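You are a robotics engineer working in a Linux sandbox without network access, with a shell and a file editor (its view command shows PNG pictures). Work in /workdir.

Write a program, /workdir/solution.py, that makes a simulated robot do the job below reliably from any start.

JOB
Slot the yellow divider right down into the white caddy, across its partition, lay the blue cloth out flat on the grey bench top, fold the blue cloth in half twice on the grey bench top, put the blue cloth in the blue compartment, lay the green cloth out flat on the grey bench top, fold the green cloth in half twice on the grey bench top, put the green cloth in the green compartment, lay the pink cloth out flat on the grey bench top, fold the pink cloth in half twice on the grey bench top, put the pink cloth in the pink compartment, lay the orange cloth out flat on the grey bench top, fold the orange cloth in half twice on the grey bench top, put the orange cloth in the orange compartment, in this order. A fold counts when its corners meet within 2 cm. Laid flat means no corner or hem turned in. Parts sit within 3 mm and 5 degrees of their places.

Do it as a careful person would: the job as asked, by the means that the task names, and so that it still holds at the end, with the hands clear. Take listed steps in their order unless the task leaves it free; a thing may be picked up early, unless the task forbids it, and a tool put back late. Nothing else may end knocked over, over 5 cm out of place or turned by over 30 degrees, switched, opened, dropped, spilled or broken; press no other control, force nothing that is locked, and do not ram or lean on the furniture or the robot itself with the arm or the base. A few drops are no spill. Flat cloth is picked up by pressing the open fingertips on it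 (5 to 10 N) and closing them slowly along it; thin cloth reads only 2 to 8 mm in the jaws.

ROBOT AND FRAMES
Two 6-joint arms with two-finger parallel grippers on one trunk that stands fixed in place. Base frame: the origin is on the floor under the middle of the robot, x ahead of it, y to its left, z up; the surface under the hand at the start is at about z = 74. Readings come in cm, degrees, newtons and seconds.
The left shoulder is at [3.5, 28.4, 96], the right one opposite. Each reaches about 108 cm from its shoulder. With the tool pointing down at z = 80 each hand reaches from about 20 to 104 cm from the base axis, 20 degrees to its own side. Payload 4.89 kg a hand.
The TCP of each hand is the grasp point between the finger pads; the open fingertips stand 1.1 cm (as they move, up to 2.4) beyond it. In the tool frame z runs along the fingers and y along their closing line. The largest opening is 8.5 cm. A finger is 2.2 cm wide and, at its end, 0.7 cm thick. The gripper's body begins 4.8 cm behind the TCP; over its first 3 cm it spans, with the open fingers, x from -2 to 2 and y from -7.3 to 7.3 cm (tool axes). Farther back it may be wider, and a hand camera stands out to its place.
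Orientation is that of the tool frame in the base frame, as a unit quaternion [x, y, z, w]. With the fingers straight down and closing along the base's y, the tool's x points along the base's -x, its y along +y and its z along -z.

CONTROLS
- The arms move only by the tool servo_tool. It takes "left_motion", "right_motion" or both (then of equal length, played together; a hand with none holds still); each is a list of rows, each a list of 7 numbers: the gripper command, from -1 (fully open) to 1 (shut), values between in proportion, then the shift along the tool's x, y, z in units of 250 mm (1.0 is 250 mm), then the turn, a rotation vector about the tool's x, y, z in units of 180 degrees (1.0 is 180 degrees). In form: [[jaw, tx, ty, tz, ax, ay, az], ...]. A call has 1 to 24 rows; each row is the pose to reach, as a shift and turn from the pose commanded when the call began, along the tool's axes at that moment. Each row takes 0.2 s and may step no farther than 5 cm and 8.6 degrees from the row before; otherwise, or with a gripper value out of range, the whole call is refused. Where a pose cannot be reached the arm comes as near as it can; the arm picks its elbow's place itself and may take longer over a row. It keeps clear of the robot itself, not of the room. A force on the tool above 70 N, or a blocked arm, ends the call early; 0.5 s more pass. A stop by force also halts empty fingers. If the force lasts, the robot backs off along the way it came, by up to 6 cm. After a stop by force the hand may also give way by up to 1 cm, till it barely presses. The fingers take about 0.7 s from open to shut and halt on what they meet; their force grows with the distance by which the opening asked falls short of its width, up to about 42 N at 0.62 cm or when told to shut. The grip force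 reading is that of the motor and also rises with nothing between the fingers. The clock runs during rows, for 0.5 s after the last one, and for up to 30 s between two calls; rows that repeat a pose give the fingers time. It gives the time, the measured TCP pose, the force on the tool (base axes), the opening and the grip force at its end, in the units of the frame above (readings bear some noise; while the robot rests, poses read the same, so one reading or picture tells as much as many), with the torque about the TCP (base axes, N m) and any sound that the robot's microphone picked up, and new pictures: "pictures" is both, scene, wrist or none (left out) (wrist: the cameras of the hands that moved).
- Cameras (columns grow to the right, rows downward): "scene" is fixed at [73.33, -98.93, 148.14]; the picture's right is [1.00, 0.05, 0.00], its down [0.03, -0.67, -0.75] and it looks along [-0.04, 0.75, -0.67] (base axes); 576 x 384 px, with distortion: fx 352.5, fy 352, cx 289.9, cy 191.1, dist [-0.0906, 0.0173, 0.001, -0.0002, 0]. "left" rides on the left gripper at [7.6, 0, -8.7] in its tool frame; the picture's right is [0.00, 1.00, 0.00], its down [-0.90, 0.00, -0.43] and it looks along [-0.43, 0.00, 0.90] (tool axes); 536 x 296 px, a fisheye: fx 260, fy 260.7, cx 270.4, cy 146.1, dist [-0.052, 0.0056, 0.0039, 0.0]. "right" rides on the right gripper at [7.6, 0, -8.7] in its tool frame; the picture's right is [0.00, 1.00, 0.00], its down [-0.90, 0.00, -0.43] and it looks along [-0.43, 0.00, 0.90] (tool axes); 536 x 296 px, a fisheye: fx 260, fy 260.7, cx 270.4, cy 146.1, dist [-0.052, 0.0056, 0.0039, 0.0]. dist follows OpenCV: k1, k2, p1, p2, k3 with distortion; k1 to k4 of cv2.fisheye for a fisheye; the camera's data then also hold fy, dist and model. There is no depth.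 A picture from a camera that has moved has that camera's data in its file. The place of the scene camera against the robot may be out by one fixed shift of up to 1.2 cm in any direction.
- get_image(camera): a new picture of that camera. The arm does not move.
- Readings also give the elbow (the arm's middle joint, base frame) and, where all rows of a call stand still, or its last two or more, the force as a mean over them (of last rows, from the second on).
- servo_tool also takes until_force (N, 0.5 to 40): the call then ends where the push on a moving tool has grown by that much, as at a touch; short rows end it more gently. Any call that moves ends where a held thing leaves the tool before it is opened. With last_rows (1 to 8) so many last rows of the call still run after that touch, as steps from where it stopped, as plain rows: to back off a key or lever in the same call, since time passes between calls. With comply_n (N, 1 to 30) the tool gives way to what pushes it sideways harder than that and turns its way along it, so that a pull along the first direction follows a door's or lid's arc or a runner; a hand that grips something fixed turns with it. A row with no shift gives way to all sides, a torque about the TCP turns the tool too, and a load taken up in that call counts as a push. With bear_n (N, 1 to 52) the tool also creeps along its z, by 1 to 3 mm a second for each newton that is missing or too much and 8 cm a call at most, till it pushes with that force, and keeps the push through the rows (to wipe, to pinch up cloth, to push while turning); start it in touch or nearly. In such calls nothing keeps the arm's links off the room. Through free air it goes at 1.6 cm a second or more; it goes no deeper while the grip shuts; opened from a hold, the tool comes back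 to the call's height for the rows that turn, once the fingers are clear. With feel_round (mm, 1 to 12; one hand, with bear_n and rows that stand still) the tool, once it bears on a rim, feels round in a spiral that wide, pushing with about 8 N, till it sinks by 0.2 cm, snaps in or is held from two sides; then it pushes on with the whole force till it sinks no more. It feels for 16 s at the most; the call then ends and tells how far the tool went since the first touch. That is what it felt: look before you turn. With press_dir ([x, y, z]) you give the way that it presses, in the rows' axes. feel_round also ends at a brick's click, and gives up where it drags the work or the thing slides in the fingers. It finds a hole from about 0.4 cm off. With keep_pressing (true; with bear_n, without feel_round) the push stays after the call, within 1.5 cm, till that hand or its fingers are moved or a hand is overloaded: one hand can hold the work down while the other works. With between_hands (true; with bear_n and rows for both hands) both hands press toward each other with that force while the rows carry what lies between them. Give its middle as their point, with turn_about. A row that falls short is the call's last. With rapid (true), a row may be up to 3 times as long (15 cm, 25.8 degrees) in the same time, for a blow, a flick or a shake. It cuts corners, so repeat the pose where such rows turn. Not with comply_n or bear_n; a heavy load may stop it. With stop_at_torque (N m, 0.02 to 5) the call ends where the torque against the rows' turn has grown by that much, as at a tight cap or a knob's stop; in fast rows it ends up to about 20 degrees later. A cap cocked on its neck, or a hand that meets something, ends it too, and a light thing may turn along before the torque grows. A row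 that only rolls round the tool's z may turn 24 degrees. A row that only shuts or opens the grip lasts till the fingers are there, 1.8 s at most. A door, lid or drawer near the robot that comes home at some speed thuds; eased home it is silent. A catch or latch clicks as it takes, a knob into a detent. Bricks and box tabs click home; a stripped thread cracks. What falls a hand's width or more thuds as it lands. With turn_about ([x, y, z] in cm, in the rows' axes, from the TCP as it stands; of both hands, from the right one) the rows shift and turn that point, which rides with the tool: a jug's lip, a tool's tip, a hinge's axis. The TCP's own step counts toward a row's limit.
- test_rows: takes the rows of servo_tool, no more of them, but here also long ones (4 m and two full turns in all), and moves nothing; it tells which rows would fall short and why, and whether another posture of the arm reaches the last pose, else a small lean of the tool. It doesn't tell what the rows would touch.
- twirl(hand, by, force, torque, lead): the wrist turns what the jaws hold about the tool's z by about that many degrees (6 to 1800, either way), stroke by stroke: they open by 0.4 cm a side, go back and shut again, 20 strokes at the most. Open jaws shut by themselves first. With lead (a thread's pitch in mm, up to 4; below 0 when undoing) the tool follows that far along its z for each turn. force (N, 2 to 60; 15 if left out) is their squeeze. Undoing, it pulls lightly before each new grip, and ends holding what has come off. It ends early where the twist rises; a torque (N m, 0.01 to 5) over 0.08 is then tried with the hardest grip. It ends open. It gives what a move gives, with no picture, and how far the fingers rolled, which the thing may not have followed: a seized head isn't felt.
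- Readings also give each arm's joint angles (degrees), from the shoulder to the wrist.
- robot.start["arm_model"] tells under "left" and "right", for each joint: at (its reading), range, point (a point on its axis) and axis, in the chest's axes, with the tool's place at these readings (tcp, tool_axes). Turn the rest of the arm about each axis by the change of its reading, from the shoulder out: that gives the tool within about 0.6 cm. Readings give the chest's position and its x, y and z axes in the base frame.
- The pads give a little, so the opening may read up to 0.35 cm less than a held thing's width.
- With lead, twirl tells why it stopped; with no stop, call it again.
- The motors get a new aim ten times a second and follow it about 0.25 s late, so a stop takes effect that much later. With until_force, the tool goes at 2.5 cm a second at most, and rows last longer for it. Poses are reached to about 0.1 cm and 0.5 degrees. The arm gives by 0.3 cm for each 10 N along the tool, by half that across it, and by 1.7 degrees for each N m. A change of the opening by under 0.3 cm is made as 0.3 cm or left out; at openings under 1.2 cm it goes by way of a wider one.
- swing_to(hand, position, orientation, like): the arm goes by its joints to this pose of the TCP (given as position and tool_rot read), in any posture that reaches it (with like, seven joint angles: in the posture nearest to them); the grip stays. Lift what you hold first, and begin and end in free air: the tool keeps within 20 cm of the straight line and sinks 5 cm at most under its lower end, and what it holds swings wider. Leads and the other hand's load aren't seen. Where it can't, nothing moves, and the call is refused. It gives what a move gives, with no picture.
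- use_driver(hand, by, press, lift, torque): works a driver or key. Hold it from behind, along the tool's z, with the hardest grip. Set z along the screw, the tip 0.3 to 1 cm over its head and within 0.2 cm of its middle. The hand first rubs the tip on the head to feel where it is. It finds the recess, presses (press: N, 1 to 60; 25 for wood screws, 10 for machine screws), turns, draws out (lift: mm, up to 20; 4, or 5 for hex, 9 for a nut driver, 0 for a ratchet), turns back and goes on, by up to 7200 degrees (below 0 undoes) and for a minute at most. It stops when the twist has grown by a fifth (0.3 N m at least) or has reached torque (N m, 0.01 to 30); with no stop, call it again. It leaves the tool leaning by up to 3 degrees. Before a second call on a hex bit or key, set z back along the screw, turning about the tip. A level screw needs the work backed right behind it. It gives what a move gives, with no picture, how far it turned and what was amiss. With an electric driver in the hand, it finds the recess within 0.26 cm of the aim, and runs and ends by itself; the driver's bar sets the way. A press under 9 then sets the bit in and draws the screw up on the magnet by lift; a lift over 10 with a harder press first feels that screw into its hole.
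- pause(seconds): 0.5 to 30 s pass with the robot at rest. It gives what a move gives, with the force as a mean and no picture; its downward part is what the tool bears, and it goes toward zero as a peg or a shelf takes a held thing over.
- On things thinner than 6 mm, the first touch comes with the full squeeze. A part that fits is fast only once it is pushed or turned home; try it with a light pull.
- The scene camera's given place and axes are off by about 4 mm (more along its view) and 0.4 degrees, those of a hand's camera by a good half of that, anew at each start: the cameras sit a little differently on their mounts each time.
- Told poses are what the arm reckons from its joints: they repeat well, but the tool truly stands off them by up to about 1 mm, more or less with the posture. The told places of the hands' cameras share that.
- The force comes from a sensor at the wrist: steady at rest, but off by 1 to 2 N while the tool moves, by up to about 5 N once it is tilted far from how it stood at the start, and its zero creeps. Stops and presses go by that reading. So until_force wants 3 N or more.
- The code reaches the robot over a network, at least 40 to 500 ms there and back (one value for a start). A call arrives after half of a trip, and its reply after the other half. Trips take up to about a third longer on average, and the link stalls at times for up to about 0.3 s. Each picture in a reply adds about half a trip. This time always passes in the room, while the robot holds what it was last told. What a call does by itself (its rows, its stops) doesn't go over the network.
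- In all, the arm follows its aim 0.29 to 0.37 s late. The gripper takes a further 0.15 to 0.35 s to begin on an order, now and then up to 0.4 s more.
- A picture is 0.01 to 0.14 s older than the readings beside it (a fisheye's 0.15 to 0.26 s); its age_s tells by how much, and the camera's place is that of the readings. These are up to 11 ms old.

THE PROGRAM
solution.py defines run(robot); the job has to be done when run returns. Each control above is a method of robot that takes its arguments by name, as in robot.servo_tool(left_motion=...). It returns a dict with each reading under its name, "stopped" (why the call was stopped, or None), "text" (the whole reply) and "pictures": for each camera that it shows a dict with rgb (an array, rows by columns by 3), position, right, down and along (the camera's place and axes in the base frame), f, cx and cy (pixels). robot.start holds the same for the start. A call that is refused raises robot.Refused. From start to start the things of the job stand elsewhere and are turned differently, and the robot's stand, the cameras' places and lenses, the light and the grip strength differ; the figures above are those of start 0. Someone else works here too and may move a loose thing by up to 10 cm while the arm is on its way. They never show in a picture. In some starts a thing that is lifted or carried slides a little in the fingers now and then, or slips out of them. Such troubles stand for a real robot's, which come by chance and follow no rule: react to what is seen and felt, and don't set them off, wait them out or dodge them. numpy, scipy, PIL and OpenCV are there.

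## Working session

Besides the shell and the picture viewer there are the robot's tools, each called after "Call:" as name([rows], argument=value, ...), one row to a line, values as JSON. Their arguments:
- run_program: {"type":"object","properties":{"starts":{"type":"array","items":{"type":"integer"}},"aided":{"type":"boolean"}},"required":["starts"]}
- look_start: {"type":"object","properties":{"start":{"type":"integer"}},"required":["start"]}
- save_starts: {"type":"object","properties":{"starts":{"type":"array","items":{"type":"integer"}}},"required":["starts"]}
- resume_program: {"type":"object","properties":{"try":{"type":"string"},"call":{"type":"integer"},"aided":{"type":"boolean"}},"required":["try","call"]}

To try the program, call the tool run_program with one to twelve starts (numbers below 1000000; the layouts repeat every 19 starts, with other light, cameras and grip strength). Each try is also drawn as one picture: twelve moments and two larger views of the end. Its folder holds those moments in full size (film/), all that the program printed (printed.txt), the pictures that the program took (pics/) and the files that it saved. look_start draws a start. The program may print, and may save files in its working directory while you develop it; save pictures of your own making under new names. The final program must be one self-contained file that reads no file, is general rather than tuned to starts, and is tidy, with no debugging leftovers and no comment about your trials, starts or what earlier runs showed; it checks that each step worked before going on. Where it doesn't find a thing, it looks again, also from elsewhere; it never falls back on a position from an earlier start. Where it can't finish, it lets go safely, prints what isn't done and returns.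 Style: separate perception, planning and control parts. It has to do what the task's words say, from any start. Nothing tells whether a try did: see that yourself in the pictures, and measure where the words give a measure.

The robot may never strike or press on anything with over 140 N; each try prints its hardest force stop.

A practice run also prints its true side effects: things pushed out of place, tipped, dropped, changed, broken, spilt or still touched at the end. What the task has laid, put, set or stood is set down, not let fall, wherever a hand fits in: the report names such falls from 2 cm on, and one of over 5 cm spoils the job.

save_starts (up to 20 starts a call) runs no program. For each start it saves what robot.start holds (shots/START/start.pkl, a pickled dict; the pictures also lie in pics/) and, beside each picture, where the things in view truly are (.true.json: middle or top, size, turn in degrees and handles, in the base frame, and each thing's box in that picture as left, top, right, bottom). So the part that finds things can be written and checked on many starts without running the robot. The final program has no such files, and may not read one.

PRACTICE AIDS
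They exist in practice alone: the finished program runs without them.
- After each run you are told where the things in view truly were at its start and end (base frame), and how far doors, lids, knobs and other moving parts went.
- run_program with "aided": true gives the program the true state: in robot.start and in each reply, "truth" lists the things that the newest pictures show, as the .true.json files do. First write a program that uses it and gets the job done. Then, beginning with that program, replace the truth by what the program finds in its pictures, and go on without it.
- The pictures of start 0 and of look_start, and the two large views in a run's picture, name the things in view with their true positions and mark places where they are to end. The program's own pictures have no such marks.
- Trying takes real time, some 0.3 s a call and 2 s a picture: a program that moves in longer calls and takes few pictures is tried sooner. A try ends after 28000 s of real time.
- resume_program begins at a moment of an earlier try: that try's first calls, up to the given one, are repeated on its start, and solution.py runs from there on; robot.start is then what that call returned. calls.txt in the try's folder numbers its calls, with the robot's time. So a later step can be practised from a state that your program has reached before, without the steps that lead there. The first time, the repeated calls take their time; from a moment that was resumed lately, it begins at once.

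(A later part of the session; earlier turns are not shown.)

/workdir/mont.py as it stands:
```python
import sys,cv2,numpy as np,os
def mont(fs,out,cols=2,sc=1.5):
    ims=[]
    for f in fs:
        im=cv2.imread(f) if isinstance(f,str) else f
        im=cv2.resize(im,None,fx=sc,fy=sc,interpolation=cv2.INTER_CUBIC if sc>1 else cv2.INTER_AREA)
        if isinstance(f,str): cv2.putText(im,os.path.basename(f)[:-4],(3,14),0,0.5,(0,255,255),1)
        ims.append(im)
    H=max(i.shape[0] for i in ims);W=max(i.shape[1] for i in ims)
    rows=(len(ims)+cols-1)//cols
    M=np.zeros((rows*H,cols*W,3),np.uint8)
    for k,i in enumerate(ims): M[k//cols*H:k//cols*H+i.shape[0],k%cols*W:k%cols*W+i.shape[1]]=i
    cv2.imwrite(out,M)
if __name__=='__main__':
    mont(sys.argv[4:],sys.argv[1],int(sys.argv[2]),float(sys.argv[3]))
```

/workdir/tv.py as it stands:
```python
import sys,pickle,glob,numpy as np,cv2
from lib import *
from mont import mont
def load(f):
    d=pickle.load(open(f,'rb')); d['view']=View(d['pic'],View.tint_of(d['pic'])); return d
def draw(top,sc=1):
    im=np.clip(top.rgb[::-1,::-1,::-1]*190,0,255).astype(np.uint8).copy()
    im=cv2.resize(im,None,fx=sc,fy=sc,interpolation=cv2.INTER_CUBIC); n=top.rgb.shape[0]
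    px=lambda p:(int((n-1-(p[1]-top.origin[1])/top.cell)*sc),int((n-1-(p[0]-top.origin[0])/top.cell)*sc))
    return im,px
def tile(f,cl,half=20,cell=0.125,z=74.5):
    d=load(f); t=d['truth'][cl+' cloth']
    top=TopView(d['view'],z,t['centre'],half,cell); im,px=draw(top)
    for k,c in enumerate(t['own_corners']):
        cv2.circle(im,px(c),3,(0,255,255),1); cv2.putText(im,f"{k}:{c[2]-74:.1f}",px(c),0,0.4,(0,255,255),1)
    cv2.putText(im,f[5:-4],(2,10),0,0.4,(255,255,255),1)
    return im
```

Call:
run_program(starts=[0,1,2,4,5,10], aided=true)

```text
start 0: the program crashed; ended at 148 s after 42 calls; force stops 0; side effects: none; picture: runs/008_start0/film.png
truly, at the start (base frame, cm): yellow divider middle [64.0, -21.0, 77.2], turned -90.0 degrees; blue cloth middle [54.8, 20.2, 75.8], its own corners [[59.8, 21.9, 74.1], [52.1, 24.3, 74.1], [45.1, 11.2, 74.3], [65.0, 14.9, 74.1]], 36% lying open; grey bench top top [70.0, -12.7, 74.0], turned -90.0 degrees; blue compartment top [55.6, -33.6, 74.4], turned -90.0 degrees; green cloth middle [74.4, 30.7, 75.7], its own corners [[78.0, 31.1, 74.1], [74.8, 24.8, 74.1], [80.7, 28.3, 77.3], [77.4, 41.4, 74.1]], 24% lying open; green compartment top [55.6, -50.4, 74.4], turned -90.0 degrees; pink cloth middle [86.8, 13.5, 75.4], its own corners [[82.6, 21.9, 74.1], [83.2, 12.2, 74.1], [92.4, 2.2, 74.1], [97.4, 11.3, 74.5]], 29% lying open; pink compartment top [72.4, -33.6, 74.4], turned -90.0 degrees; orange cloth middle [86.2, -12.5, 75.5], its own corners [[84.2, -3.5, 74.1], [90.4, -11.4, 74.1], [91.0, -22.7, 74.5], [74.4, -9.6, 74.1]], 38% lying open; orange compartment top [72.4, -50.4, 74.4], turned -90.0 degrees; white cloth caddy middle [64.0, -42.0, 76.0], turned -90.0 degrees; divider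 stand middle [64.0, -21.0, 75.1], turned -90.0 degrees
truly, at the end (base frame, cm): yellow divider middle [64.0, -21.0, 77.2], turned -90.0 degrees; blue cloth middle [59.4, 2.6, 74.3], its own corners [[53.9, 15.3, 74.1], [53.2, -9.6, 74.4], [52.4, -9.2, 74.5], [54.7, 14.8, 74.6]], 51% lying open; grey bench top top [70.0, -12.7, 74.0], turned -90.0 degrees; blue compartment top [55.6, -33.6, 74.4], turned -90.0 degrees; green cloth middle [74.4, 30.7, 75.7], its own corners [[78.0, 31.1, 74.1], [74.8, 24.8, 74.1], [80.7, 28.3, 77.3], [77.4, 41.4, 74.1]], 24% lying open; green compartment top [55.6, -50.4, 74.4], turned -90.0 degrees; pink cloth middle [86.8, 13.5, 75.4], its own corners [[82.6, 21.9, 74.1], [83.2, 12.2, 74.1], [92.4, 2.2, 74.1], [97.4, 11.3, 74.5]], 29% lying open; pink compartment top [72.4, -33.6, 74.4], turned -90.0 degrees; orange cloth middle [86.2, -12.5, 75.5], its own corners [[84.2, -3.5, 74.1], [90.4, -11.4, 74.1], [91.0, -22.7, 74.5], [74.4, -9.6, 74.1]], 38% lying open; orange compartment top [72.4, -50.4, 74.4], turned -90.0 degrees; divider stand middle [64.0, -21.0, 75.1], turned -90.0 degrees
Traceback (most recent call last):
  File "solution.py", line 667, in run
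    now = test(p, None, w, k); arms.go({h: now}); squeeze(arms, [h], w + 0.5, 6, bear_n=press); arms.go({h: arms.pose(h).raised(6)})
                                                                                                ~~~~~~~^^^^^^^^^^^^^^^^^^^^^^^^^^^^^
  File "solution.py", line 535, in go
    raise Trouble(stopped)
<run_path>.Trouble: stopped in row 2 (right hand): the held thing left the tool; the commanded pose is now the measured one

start 1: the program crashed; ended at 30 s after 10 calls; force stops 0; side effects: cloth blue is still touched; picture: runs/008_start1/film.png
truly, at the start (base frame, cm): yellow divider middle [64.0, -16.0, 77.2], turned -90.0 degrees; blue cloth middle [54.7, 25.2, 75.8], its own corners [[59.8, 26.9, 74.1], [52.1, 29.4, 74.1], [45.1, 16.2, 74.3], [65.0, 19.9, 74.1]], 36% lying open; grey bench top top [70.0, -7.7, 74.0], turned -90.0 degrees; blue compartment top [55.6, -28.6, 74.4], turned -90.0 degrees; green cloth middle [74.1, 36.4, 75.7], its own corners [[77.2, 35.9, 74.1], [71.4, 27.7, 76.2], [79.7, 33.1, 78.0], [76.8, 47.7, 74.1]], 25% lying open; green compartment top [55.6, -45.4, 74.4], turned -90.0 degrees; pink cloth middle [90.0, 17.8, 75.4], its own corners [[85.2, 23.8, 74.1], [84.4, 16.1, 74.1], [97.6, 8.2, 74.1], [98.3, 11.3, 74.2]], 26% lying open; pink compartment top [72.4, -28.6, 74.4], turned -90.0 degrees; orange cloth middle [86.2, -7.5, 75.5], its own corners [[84.2, 1.6, 74.1], [90.4, -6.4, 74.1], [91.0, -17.7, 74.5], [74.4, -4.6, 74.1]], 38% lying open; orange compartment top [72.4, -45.4, 74.4], turned -90.0 degrees; white cloth caddy middle [64.0, -37.0, 76.0], turned -90.0 degrees; divider stand middle [64.0, -16.0, 75.1], turned -90.0 degrees
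truly, at the end (base frame, cm): yellow divider middle [64.0, -16.0, 77.2], turned -90.0 degrees; blue cloth middle [56.2, 8.7, 75.9], its own corners [[46.3, 19.1, 83.3], [49.5, -2.0, 74.8], [69.1, -2.7, 74.1], [65.4, 22.6, 74.1]], 76% lying open; grey bench top top [70.0, -7.7, 74.0], turned -90.0 degrees; blue compartment top [55.6, -28.6, 74.4], turned -90.0 degrees; green cloth middle [74.1, 36.4, 75.7], its own corners [[77.2, 35.9, 74.1], [71.4, 27.7, 76.2], [79.7, 33.1, 78.0], [76.8, 47.7, 74.1]], 25% lying open; green compartment top [55.6, -45.4, 74.4], turned -90.0 degrees; pink cloth middle [90.0, 17.8, 75.4], its own corners [[85.2, 23.8, 74.1], [84.4, 16.1, 74.1], [97.6, 8.2, 74.1], [98.3, 11.3, 74.2]], 26% lying open; pink compartment top [72.4, -28.6, 74.4], turned -90.0 degrees; orange cloth middle [86.2, -7.5, 75.5], its own corners [[84.2, 1.6, 74.1], [90.4, -6.4, 74.1], [91.0, -17.7, 74.5], [74.4, -4.6, 74.1]], 38% lying open; orange compartment top [72.4, -45.4, 74.4], turned -90.0 degrees; divider stand middle [64.0, -16.0, 75.1], turned -90.0 degrees; white cloth caddy middle [64.0, -37.0, 76.0], turned -90.0 degrees
Traceback (most recent call last):
  File "solution.py", line 658, in run
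    for v in vs[1:]: d = relay(arms, reach, W, d, v)
                         ~~~~~^^^^^^^^^^^^^^^^^^^^^^
  File "solution.py", line 628, in relay
    lay(arms, W, d, norm(e[1] - e[0]) - 4.7, roll, back, air, S - a - 1.5)
    ~~~^^^^^^^^^^^^^^^^^^^^^^^^^^^^^^^^^^^^^^^^^^^^^^^^^^^^^^^^^^^^^^^^^^^
  File "solution.py", line 614, in lay
    arms.go({h: [p[h] for p in path] for h in HANDS}, step=4)
    ~~~~~~~^^^^^^^^^^^^^^^^^^^^^^^^^^^^^^^^^^^^^^^^^^^^^^^^^^
  File "solution.py", line 535, in go
    raise Trouble(stopped)
<run_path>.Trouble: stopped in row 3 (right hand): the held thing left the tool; the commanded pose is now the measured one

start 2: the program ran to its end; ended at 158 s after 62 calls; force stops 0; side effects: none; picture: runs/008_start2/film.png
truly, at the start (base frame, cm): yellow divider middle [59.0, -21.0, 77.2], turned -90.0 degrees; blue cloth middle [49.7, 20.2, 75.8], its own corners [[54.8, 21.9, 74.1], [47.1, 24.4, 74.1], [40.1, 11.2, 74.3], [60.0, 14.9, 74.1]], 36% lying open; grey bench top top [65.0, -12.7, 74.0], turned -90.0 degrees; blue compartment top [50.6, -33.6, 74.4], turned -90.0 degrees; green cloth middle [69.5, 30.8, 75.8], its own corners [[71.8, 30.5, 74.1], [69.8, 24.2, 74.3], [74.8, 31.1, 78.0], [73.5, 40.8, 74.1]], 22% lying open; green compartment top [50.6, -50.4, 74.4], turned -90.0 degrees; pink cloth middle [82.7, 11.2, 75.4], its own corners [[78.9, 18.1, 74.1], [79.5, 10.3, 74.1], [89.2, -0.2, 74.1], [80.2, 9.2, 75.0]], 22% lying open; pink compartment top [67.4, -33.6, 74.4], turned -90.0 degrees; orange cloth middle [81.2, -12.5, 75.5], its own corners [[79.2, -3.4, 74.1], [85.4, -11.4, 74.1], [86.0, -22.7, 74.5], [69.4, -9.6, 74.1]], 38% lying open; orange compartment top [67.4, -50.4, 74.4],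 turned -90.0 degrees; white cloth caddy middle [59.0, -42.0, 76.0], turned -90.0 degrees; divider stand middle [59.0, -21.0, 75.1], turned -90.0 degrees
truly, at the end (base frame, cm): yellow divider middle [59.0, -21.0, 77.2], turned -90.0 degrees; blue cloth middle [54.7, -0.6, 74.2], its own corners [[47.1, 11.6, 74.1], [50.5, -13.9, 74.5], [50.8, -13.2, 74.5], [46.9, 10.4, 74.4]], 51% lying open; grey bench top top [65.0, -12.7, 74.0], turned -90.0 degrees; blue compartment top [50.6, -33.6, 74.4], turned -90.0 degrees; green cloth middle [69.5, 30.8, 75.8], its own corners [[71.8, 30.5, 74.1], [69.8, 24.2, 74.3], [74.8, 31.1, 78.0], [73.5, 40.8, 74.1]], 22% lying open; green compartment top [50.6, -50.4, 74.4], turned -90.0 degrees; pink cloth middle [82.7, 11.2, 75.4], its own corners [[78.9, 18.1, 74.1], [79.5, 10.3, 74.1], [89.2, -0.2, 74.1], [80.2, 9.2, 75.0]], 22% lying open; pink compartment top [67.4, -33.6, 74.4], turned -90.0 degrees; orange cloth middle [81.2, -12.5, 75.5], its own corners [[79.2, -3.4, 74.1], [85.4, -11.4, 74.1], [86.0, -22.7, 74.5], [69.4, -9.6, 74.1]], 38% lying open; orange compartment top [67.4, -50.4, 74.4], turned -90.0 degrees; divider stand middle [59.0, -21.0, 75.1], turned -90.0 degrees; white cloth caddy middle [59.0, -42.0, 76.0], turned -90.0 degrees

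start 4: the program crashed; ended at 156 s after 51 calls; force stops 0; side effects: none; picture: runs/008_start4/film.png
truly, at the start (base frame, cm): yellow divider middle [54.0, -21.0, 77.2], turned -90.0 degrees; blue cloth middle [44.8, 20.2, 75.8], its own corners [[49.8, 21.9, 74.1], [42.1, 24.3, 74.1], [35.1, 11.2, 74.3], [55.0, 14.9, 74.1]], 36% lying open; grey bench top top [60.0, -12.7, 74.0], turned -90.0 degrees; blue compartment top [45.6, -33.6, 74.4], turned -90.0 degrees; green cloth middle [64.0, 30.6, 75.8], its own corners [[67.1, 31.2, 74.1], [64.9, 24.2, 74.1], [69.5, 27.4, 77.5], [69.0, 39.3, 74.1]], 23% lying open; green compartment top [45.6, -50.4, 74.4], turned -90.0 degrees; pink cloth middle [78.2, 12.8, 75.4], its own corners [[73.9, 19.4, 74.1], [71.7, 11.4, 74.1], [84.6, 2.1, 74.1], [87.1, 7.4, 74.5]], 29% lying open; pink compartment top [62.4, -33.6, 74.4], turned -90.0 degrees; orange cloth middle [76.2, -12.5, 75.5], its own corners [[74.2, -3.5, 74.1], [80.4, -11.4, 74.1], [81.0, -22.7, 74.5], [64.4, -9.6, 74.1]], 38% lying open; orange compartment top [62.4, -50.4, 74.4], turned -90.0 degrees; divider stand middle [54.0, -21.0, 75.1], turned -90.0 degrees; white cloth caddy middle [54.0, -42.0, 76.0], turned -90.0 degrees
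truly, at the end (base frame, cm): yellow divider middle [54.0, -21.0, 77.2], turned -90.0 degrees; blue cloth middle [47.6, 2.1, 74.4], its own corners [[41.5, 14.6, 74.1], [41.4, -9.0, 75.0], [43.8, -10.4, 75.4], [41.0, 13.1, 74.1]], 50% lying open; grey bench top top [60.0, -12.7, 74.0], turned -90.0 degrees; blue compartment top [45.6, -33.6, 74.4], turned -90.0 degrees; green cloth middle [64.0, 30.6, 75.8], its own corners [[67.1, 31.2, 74.1], [64.9, 24.2, 74.1], [69.5, 27.4, 77.5], [69.0, 39.3, 74.1]], 23% lying open; green compartment top [45.6, -50.4, 74.4], turned -90.0 degrees; pink cloth middle [78.2, 12.8, 75.4], its own corners [[73.9, 19.4, 74.1], [71.7, 11.4, 74.1], [84.6, 2.1, 74.1], [87.1, 7.4, 74.5]], 29% lying open; pink compartment top [62.4, -33.6, 74.4], turned -90.0 degrees; orange cloth middle [76.2, -12.5, 75.5], its own corners [[74.2, -3.5, 74.1], [80.4, -11.4, 74.1], [81.0, -22.7, 74.5], [64.4, -9.6, 74.1]], 38% lying open; orange compartment top [62.4, -50.4, 74.4], turned -90.0 degrees; divider stand middle [54.0, -21.0, 75.1], turned -90.0 degrees; white cloth caddy middle [54.0, -42.0, 76.0], turned -90.0 degrees
Traceback (most recent call last):
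  File "solution.py", line 672, in run
    now = test(end, None, 4, k)
  File "solution.py", line 662, in test
    now = arms.pose(h); arms.go({h: now.raised(3)}, pictures="wrist"); print("PINCH", tag, arms.width(h)); return now
                        ~~~~~~~^^^^^^^^^^^^^^^^^^^^^^^^^^^^^^^^^^^^^^
  File "solution.py", line 535, in go
    raise Trouble(stopped)
<run_path>.Trouble: stopped in row 1 (right hand): the held thing left the tool; the commanded pose is now the measured one

start 5: the program crashed; ended at 15 s after 3 calls; force stops 0; side effects: cloth blue is still touched; picture: runs/008_start5/film.png
truly, at the start (base frame, cm): yellow divider middle [59.0, -21.0, 77.2], turned -90.0 degrees; blue cloth middle [49.8, 20.2, 75.8], its own corners [[54.8, 21.9, 74.1], [47.1, 24.3, 74.1], [40.1, 11.2, 74.3], [60.0, 14.9, 74.1]], 36% lying open; grey bench top top [65.0, -12.7, 74.0], turned -90.0 degrees; blue compartment top [50.6, -33.6, 74.4], turned -90.0 degrees; green cloth middle [68.7, 31.3, 75.6], its own corners [[72.4, 31.1, 74.1], [70.9, 25.6, 75.1], [74.0, 28.1, 77.6], [72.6, 41.5, 74.1]], 23% lying open; green compartment top [50.6, -50.4, 74.4], turned -90.0 degrees; pink cloth middle [82.3, 12.7, 75.6], its own corners [[77.6, 19.2, 74.1], [76.0, 10.8, 74.1], [89.5, 2.1, 74.1], [92.6, 12.0, 74.4]], 28% lying open; pink compartment top [67.4, -33.6, 74.4], turned -90.0 degrees; orange cloth middle [81.2, -12.5, 75.5], its own corners [[79.2, -3.5, 74.1], [85.4, -11.4, 74.1], [86.0, -22.7, 74.5], [69.4, -9.6, 74.1]], 38% lying open; orange compartment top [67.4, -50.4, 74.4], turned -90.0 degrees; divider stand middle [59.0, -21.0, 75.1], turned -90.0 degrees; white cloth caddy middle [59.0, -42.0, 76.0], turned -90.0 degrees
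truly, at the end (base frame, cm): yellow divider middle [59.0, -21.0, 77.2], turned -90.0 degrees; blue cloth middle [48.9, 18.1, 77.0], its own corners [[54.6, 24.2, 74.1], [45.1, 20.2, 74.1], [40.1, 11.2, 81.6], [60.0, 12.1, 74.1]], 39% lying open; grey bench top top [65.0, -12.7, 74.0], turned -90.0 degrees; blue compartment top [50.6, -33.6, 74.4], turned -90.0 degrees; green cloth middle [68.7, 31.3, 75.6], its own corners [[72.4, 31.1, 74.1], [70.9, 25.6, 75.1], [74.0, 28.1, 77.6], [72.6, 41.5, 74.1]], 23% lying open; green compartment top [50.6, -50.4, 74.4], turned -90.0 degrees; pink cloth middle [82.3, 12.7, 75.6], its own corners [[77.6, 19.2, 74.1], [76.0, 10.8, 74.1], [89.5, 2.1, 74.1], [92.6, 12.0, 74.4]], 28% lying open; pink compartment top [67.4, -33.6, 74.4], turned -90.0 degrees; orange cloth middle [81.2, -12.5, 75.5], its own corners [[79.2, -3.5, 74.1], [85.4, -11.4, 74.1], [86.0, -22.7, 74.5], [69.4, -9.6, 74.1]], 38% lying open; orange compartment top [67.4, -50.4, 74.4], turned -90.0 degrees; divider stand middle [59.0, -21.0, 75.1], turned -90.0 degrees
Traceback (most recent call last):
  File "solution.py", line 657, in run
    first_lay(arms, reach, W, vs[0]); d = 1
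    ~~~~~~~~~^^^^^^^^^^^^^^^^^^^^^^^
  File "solution.py", line 636, in first_lay
    lay(arms, W, 1, 20.3, roll, back, air, S - a - 1.5); print("VAR first", v); survey(arms, reach, W)
    ~~~^^^^^^^^^^^^^^^^^^^^^^^^^^^^^^^^^^^^^^^^^^^^^^^^
  File "solution.py", line 614, in lay
    arms.go({h: [p[h] for p in path] for h in HANDS}, step=4)
    ~~~~~~~^^^^^^^^^^^^^^^^^^^^^^^^^^^^^^^^^^^^^^^^^^^^^^^^^^
  File "solution.py", line 535, in go
    raise Trouble(stopped)
<run_path>.Trouble: stopped in row 3 (left hand): the held thing left the tool; the commanded pose is now the measured one

start 10: the program crashed; ended at 35 s after 10 calls; force stops 0; side effects: cloth blue is still touched; picture: runs/008_start10/film.png
truly, at the start (base frame, cm): yellow divider middle [64.0, -21.0, 77.2], turned -90.0 degrees; blue cloth middle [54.8, 20.2, 75.8], its own corners [[59.8, 21.9, 74.1], [52.1, 24.3, 74.1], [45.1, 11.2, 74.3], [65.0, 14.9, 74.1]], 36% lying open; grey bench top top [70.0, -12.7, 74.0], turned -90.0 degrees; blue compartment top [55.6, -33.6, 74.4], turned -90.0 degrees; green cloth middle [80.4, 28.5, 75.5], its own corners [[83.7, 26.8, 74.1], [77.7, 21.7, 74.1], [86.9, 29.8, 74.4], [88.0, 37.0, 74.1]], 26% lying open; green compartment top [55.6, -50.4, 74.4], turned -90.0 degrees; pink cloth middle [84.5, 9.3, 75.8], its own corners [[80.9, 16.1, 74.1], [80.7, 7.9, 74.1], [92.4, -1.5, 74.1], [79.7, 10.7, 77.8]], 26% lying open; pink compartment top [72.4, -33.6, 74.4], turned -90.0 degrees; orange cloth middle [86.2, -12.5, 75.5], its own corners [[84.2, -3.5, 74.1], [90.4, -11.4, 74.1], [91.0, -22.7, 74.5], [74.4, -9.6, 74.1]], 38% lying open; orange compartment top [72.4, -50.4, 74.4], turned -90.0 degrees; white cloth caddy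 middle [64.0, -42.0, 76.0], turned -90.0 degrees; divider stand middle [64.0, -21.0, 75.1], turned -90.0 degrees
truly, at the end (base frame, cm): yellow divider middle [64.0, -21.0, 77.2], turned -90.0 degrees; blue cloth middle [53.4, 5.7, 76.7], its own corners [[45.1, 14.5, 86.5], [42.8, -3.9, 75.3], [66.9, -4.9, 75.2], [60.1, 19.5, 74.2]], 72% lying open; grey bench top top [70.0, -12.7, 74.0], turned -90.0 degrees; blue compartment top [55.6, -33.6, 74.4], turned -90.0 degrees; green cloth middle [80.4, 28.5, 75.5], its own corners [[83.7, 26.8, 74.1], [77.7, 21.7, 74.1], [86.9, 29.8, 74.4], [88.0, 37.0, 74.1]], 26% lying open; green compartment top [55.6, -50.4, 74.4], turned -90.0 degrees; pink cloth middle [84.5, 9.3, 75.8], its own corners [[80.9, 16.1, 74.1], [80.7, 7.9, 74.1], [92.4, -1.5, 74.1], [79.7, 10.7, 77.8]], 26% lying open; pink compartment top [72.4, -33.6, 74.4], turned -90.0 degrees; orange cloth middle [86.2, -12.5, 75.5], its own corners [[84.2, -3.5, 74.1], [90.4, -11.4, 74.1], [91.0, -22.7, 74.5], [74.4, -9.6, 74.1]], 38% lying open; orange compartment top [72.4, -50.4, 74.4], turned -90.0 degrees; divider stand middle [64.0, -21.0, 75.1], turned -90.0 degrees; white cloth caddy middle [64.0, -42.0, 76.0], turned -90.0 degrees
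Traceback (most recent call last):
  File "solution.py", line 658, in run
    for v in vs[1:]: d = relay(arms, reach, W, d, v)
                         ~~~~~^^^^^^^^^^^^^^^^^^^^^^
  File "solution.py", line 628, in relay
    lay(arms, W, d, norm(e[1] - e[0]) - 4.7, roll, back, air, S - a - 1.5)
    ~~~^^^^^^^^^^^^^^^^^^^^^^^^^^^^^^^^^^^^^^^^^^^^^^^^^^^^^^^^^^^^^^^^^^^
  File "solution.py", line 614, in lay
    arms.go({h: [p[h] for p in path] for h in HANDS}, step=4)
    ~~~~~~~^^^^^^^^^^^^^^^^^^^^^^^^^^^^^^^^^^^^^^^^^^^^^^^^^^
  File "solution.py", line 535, in go
    raise Trouble(stopped)
<run_path>.Trouble: stopped in row 4 (right hand): the held thing left the tool; the commanded pose is now the measured one
```

```bash
cd /workdir; for s in 0 1 2 4 5 10; do echo == $s; grep -E "^(VAR|DIST|PINCH)" runs/008_start$s/log.txt | tr '\n' ' ' | sed 's/VAR/\n/g'; echo; done; python3 -c "
from tv import *
T=[]
for k in range(6):
  for s in (0,1,2,4,5,10):
    fs=sorted(glob.glob(f'runs/008_start{s}/v*.pkl'))
    T.append(tile(fs[k],'blue',half=16,cell=0.11,z=74.2) if k<len(fs) else np.zeros((9,9,3),np.uint8))
mont(T,'v/a.png',6,0.8)
"
```

```text
== 0

 first A DIST [25.4, 24.4, 24.1, 21.4, 35.9, 31.3] [0.1 1.6 0.4 0.1] 0.9 
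 E DIST [25.2, 25.1, 25.4, 23.7, 35.0, 35.3] [1.3 0.1 0.2 1.6] 0.99 
 G DIST [25.4, 23.7, 24.5, 23.7, 34.5, 34.2] [1.2 0.1 0.1 0.1] 0.95 
 B DIST [25.3, 23.9, 25.0, 24.6, 35.6, 34.2] [0.9 0.1 0.2 0.2] 0.96 
 fold1 DIST [25.6, 0.6, 24.9, 1.0, 25.9, 24.6] [0.1 0.4 0.6 0.4] 0.5 PINCH 1 0.2 
== 1

 first B DIST [22.8, 20.4, 25.3, 25.6, 35.6, 30.3] [0.1 1.2 0.1 0.1] 0.88 
== 2

 first C DIST [25.3, 23.6, 25.7, 25.5, 35.9, 34.8] [0.1 1.7 0.6 0.2] 0.98 
 F DIST [24.8, 16.9, 25.6, 23.0, 34.5, 29.2] [1.5 0.6 0.1 0.1] 0.88 
 A DIST [25.5, 24.9, 24.8, 24.8, 35.4, 35.3] [1.2 0.1 0.1 0.1] 0.98 
 B DIST [25.2, 24.6, 25.3, 25.1, 35.6, 35.2] [1.  0.1 0.1 0.1] 0.98 
 fold1 DIST [25.5, 0.5, 25.3, 0.8, 25.8, 25.0] [0.1 0.2 0.4 0.4] 0.51 PINCH 3 0.43 PINCH 7 0.9 PINCH 6 0.23 PINCH 4 0.0 
 fold2 DIST [25.7, 0.8, 23.9, 1.3, 25.1, 24.6] [0.1 0.5 0.5 0.4] 0.51 
== 4

 first D DIST [25.2, 23.8, 25.2, 23.6, 36.0, 33.1] [0.1 1.7 0.3 0.1] 0.95 
 E DIST [23.8, 22.0, 25.5, 19.7, 32.2, 32.3] [3.3 2.  0.1 0.1] 0.89 
 H DIST [25.3, 24.7, 25.0, 23.9, 35.7, 34.2] [0.1 1.2 0.7 1.2] 0.97 
 D DIST [23.4, 24.6, 25.2, 24.4, 35.3, 33.7] [0.1 1.3 0.7 1.2] 0.91 
 fold1 DIST [25.3, 3.0, 25.4, 2.0, 27.3, 23.3] [0.1 1.1 0.9 0.1] 0.51 PINCH 7 0.36 PINCH 8 0.2 
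== 5

== 10

 first B DIST [25.4, 22.9, 24.8, 25.4, 35.2, 34.5] [0.1 1.5 1.3 0.1] 0.95 
```

View /workdir/v/a.png

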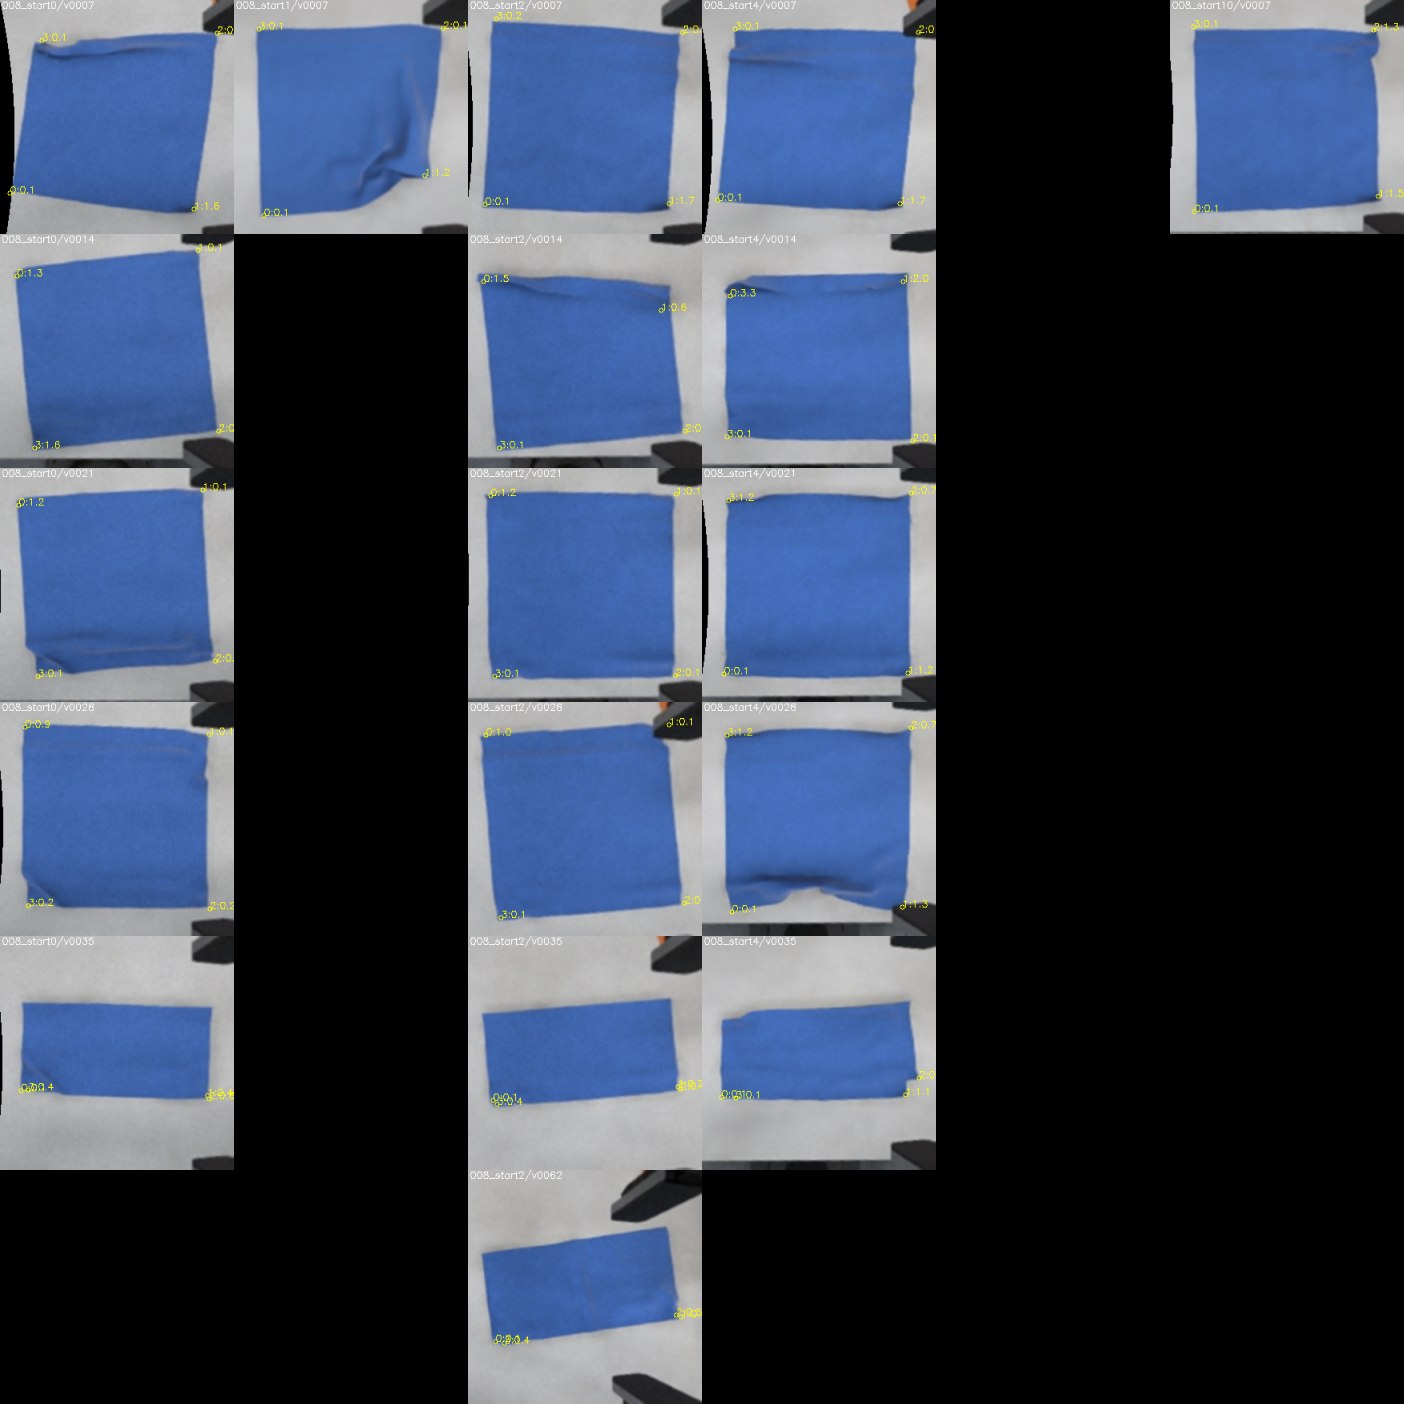

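```bash
cd /workdir && for s in 2 4; do awk '{printf "%s:%.1f ", $1, $2-p; p=$2}' runs/008_start$s/calls.txt; echo; done; grep -A40 "VAR fold1" runs/008_start2/log.txt | grep -E "pinch|test|PINCH" | cut -c1-110;  grep -A40 "VAR fold1" runs/008_start4/log.txt | grep -E "pinch|test|PINCH" | cut -c1-110; head -3 runs/008_start5/log.txt | cut -c1-170; python3 - <<'EOF'
from tv import *
T=[]
for s,n in ((0,1),(2,8),(4,3)):
    fs=sorted(glob.glob(f'runs/008_start{s}/pics/*_right.png'))[-n:][:5]
    for f in fs:
        im=cv2.imread(f)[60:296,130:410].copy(); cv2.putText(im,f[9:-10],(2,12),0,0.4,(0,255,255),1); T.append(im)
mont(T,'v/a.png',5,1.1)
EOF
```

```text
1:4.9 2:5.1 3:3.7 4:3.7 5:2.5 6:2.5 7:0.1 8:2.5 9:8.1 10:2.5 11:2.9 12:1.7 13:2.3 14:0.0 15:2.6 16:3.9 17:3.1 18:4.0 19:2.6 20:2.5 21:0.0 22:2.5 23:3.1 24:2.9 25:4.1 26:2.5 27:2.5 28:0.1 29:2.6 30:4.1 31:4.7 32:1.9 33:1.0 34:3.2 35:0.1 36:2.9 37:3.7 38:8.6 39:1.8 40:1.0 41:3.5 42:1.0 43:1.9 44:2.7 45:1.1 46:0.9 47:2.9 48:1.1 49:2.3 50:2.9 51:0.9 52:0.9 53:2.5 54:1.1 55:2.7 56:3.9 57:0.9 58:3.9 59:1.7 60:0.9 61:3.5 62:0.1 
1:5.0 2:8.4 3:3.9 4:4.5 5:3.2 6:2.7 7:0.3 8:2.9 9:4.6 10:2.5 11:3.6 12:2.2 13:2.7 14:0.3 15:3.6 16:3.5 17:2.6 18:3.5 19:2.0 20:2.8 21:0.3 22:2.9 23:9.1 24:3.2 25:4.3 26:3.0 27:2.8 28:0.3 29:2.9 30:8.7 31:4.9 32:2.0 33:1.3 34:2.7 35:0.3 36:3.3 37:3.9 38:7.8 39:1.1 40:1.3 41:2.8 42:1.3 43:2.1 44:5.6 45:1.1 46:1.3 47:2.7 48:1.4 49:2.5 50:3.2 51:1.1 
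  #37 294s t=103.1 pinch | r [52.43, 1.72, 76.45] F[-0.5, -1.0, 5.5] w4.1 g0.0
  #38 321s t=111.7 pinch>squeeze | r [52.45, 1.76, 76.69] F[-0.13, -0.31, 3.35] w0.43 g3.9
  #39 327s t=113.5 test | r [52.37, 1.66, 79.64] F[-0.3, 0.1, -0.4] w0.43 g3.4
PINCH 3 0.43
  #43 340s t=120.9 pinch | r [56.81, 2.04, 76.45] F[-0.6, -0.2, 4.4] w4.02 g0.0
  #44 346s t=123.6 pinch>squeeze | r [56.81, 2.03, 76.62] F[0.02, -1.37, 7.39] w0.94 g26.8
  #45 349s t=124.7 test | r [56.8, 2.03, 79.31] F[-0.4, -0.4, -0.6] w0.9 g27.0
PINCH 7 0.9
  #49 361s t=131.9 pinch | r [50.65, -10.59, 76.5] F[0.2, 0.3, 1.2] w4.17 g0.0
  #50 369s t=134.8 pinch>squeeze | r [50.87, -11.5, 76.58] F[-1.1, 1.5, 6.7] w0.23 g8.1
  #51 373s t=135.7 test | r [50.74, -11.54, 79.25] F[-0.5, -0.2, -0.7] w0.23 g7.5
PINCH 6 0.23
  #55 387s t=142.9 pinch | r [48.77, 13.2, 76.48] F[-1.2, -0.7, 2.4] w4.1 g0.0
  #56 394s t=146.8 pinch>squeeze | r [48.74, 13.19, 76.4] F[-1.2, 1.56, 6.29] w0.0 g21.4
  #57 396s t=147.7 test | r [48.79, 13.17, 79.13] F[0.1, -0.3, 0.0] w0.0 g21.8
PINCH 4 0.0
  #37 333s t=120.7 pinch | r [44.69, 1.93, 76.46] F[0.3, 0.1, 2.0] w3.88 g0.8
  #38 350s t=128.5 pinch>squeeze | r [44.77, 1.96, 76.61] F[0.54, 0.06, 7.0] w0.36 g11.5
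  #39 354s t=129.6 test | r [44.67, 1.88, 79.23] F[1.3, 0.6, -0.3] w0.36 g10.6
PINCH 7 0.36
  #43 368s t=137.1 pinch | r [49.07, 2.15, 76.45] F[0.3, -0.3, 3.7] w4.0 g0.7
  #44 383s t=142.7 pinch>squeeze | r [49.09, 2.2, 76.59] F[0.78, 0.35, 7.06] w0.2 g31.1
  #45 387s t=143.8 test | r [49.04, 2.1, 79.26] F[0.4, -0.1, -0.3] w0.2 g31.1
PINCH 8 0.2
  #49 400s t=151.7 pinch | r [42.83, -10.81, 76.48] F[0.9, -0.1, 0.9] w4.04 g0.3
  #50 407s t=154.9 pinch>squeeze | r [42.71, -8.78, 76.56] F[0.9, -1.3, 4.5] w0.48 g3.3
  #51 411s t=156.0 test | r [42.68, -8.78, 79.32] F[0.7, 0.0, -0.5] w0.0 g25.0 >> ['stopped in row 1 (right ha
  #1 6s t=5.1 first_lay>pinch | l [57.29, 15.15, 76.65] F[0.4, -0.6, 3.6] w3.01 g0.2 | r [42.4, 13.05, 76.6] F[0.7, 0.4, 2.1] w3.01 g0.1
  #2 35s t=12.9 first_lay>pinch>squeeze | l [57.32, 15.17, 76.69] F[-1.04, -0.09, 7.19] w0.56 g2.6 | r [42.46, 13.07, 76.62] F[0.05, -1.04, 6.79] w0.24 g25.8
  #3 41s t=14.4 first_lay>lay | l [55.96, 14.98, 85.5] F[0.3, -0.3, -0.6] w0.0 g21.1 | r [42.11, 11.7, 85.33] F[-0.1, 0.2, -0.6] w0.24 g25.4 >> ['stopped in row 3 (left h
```

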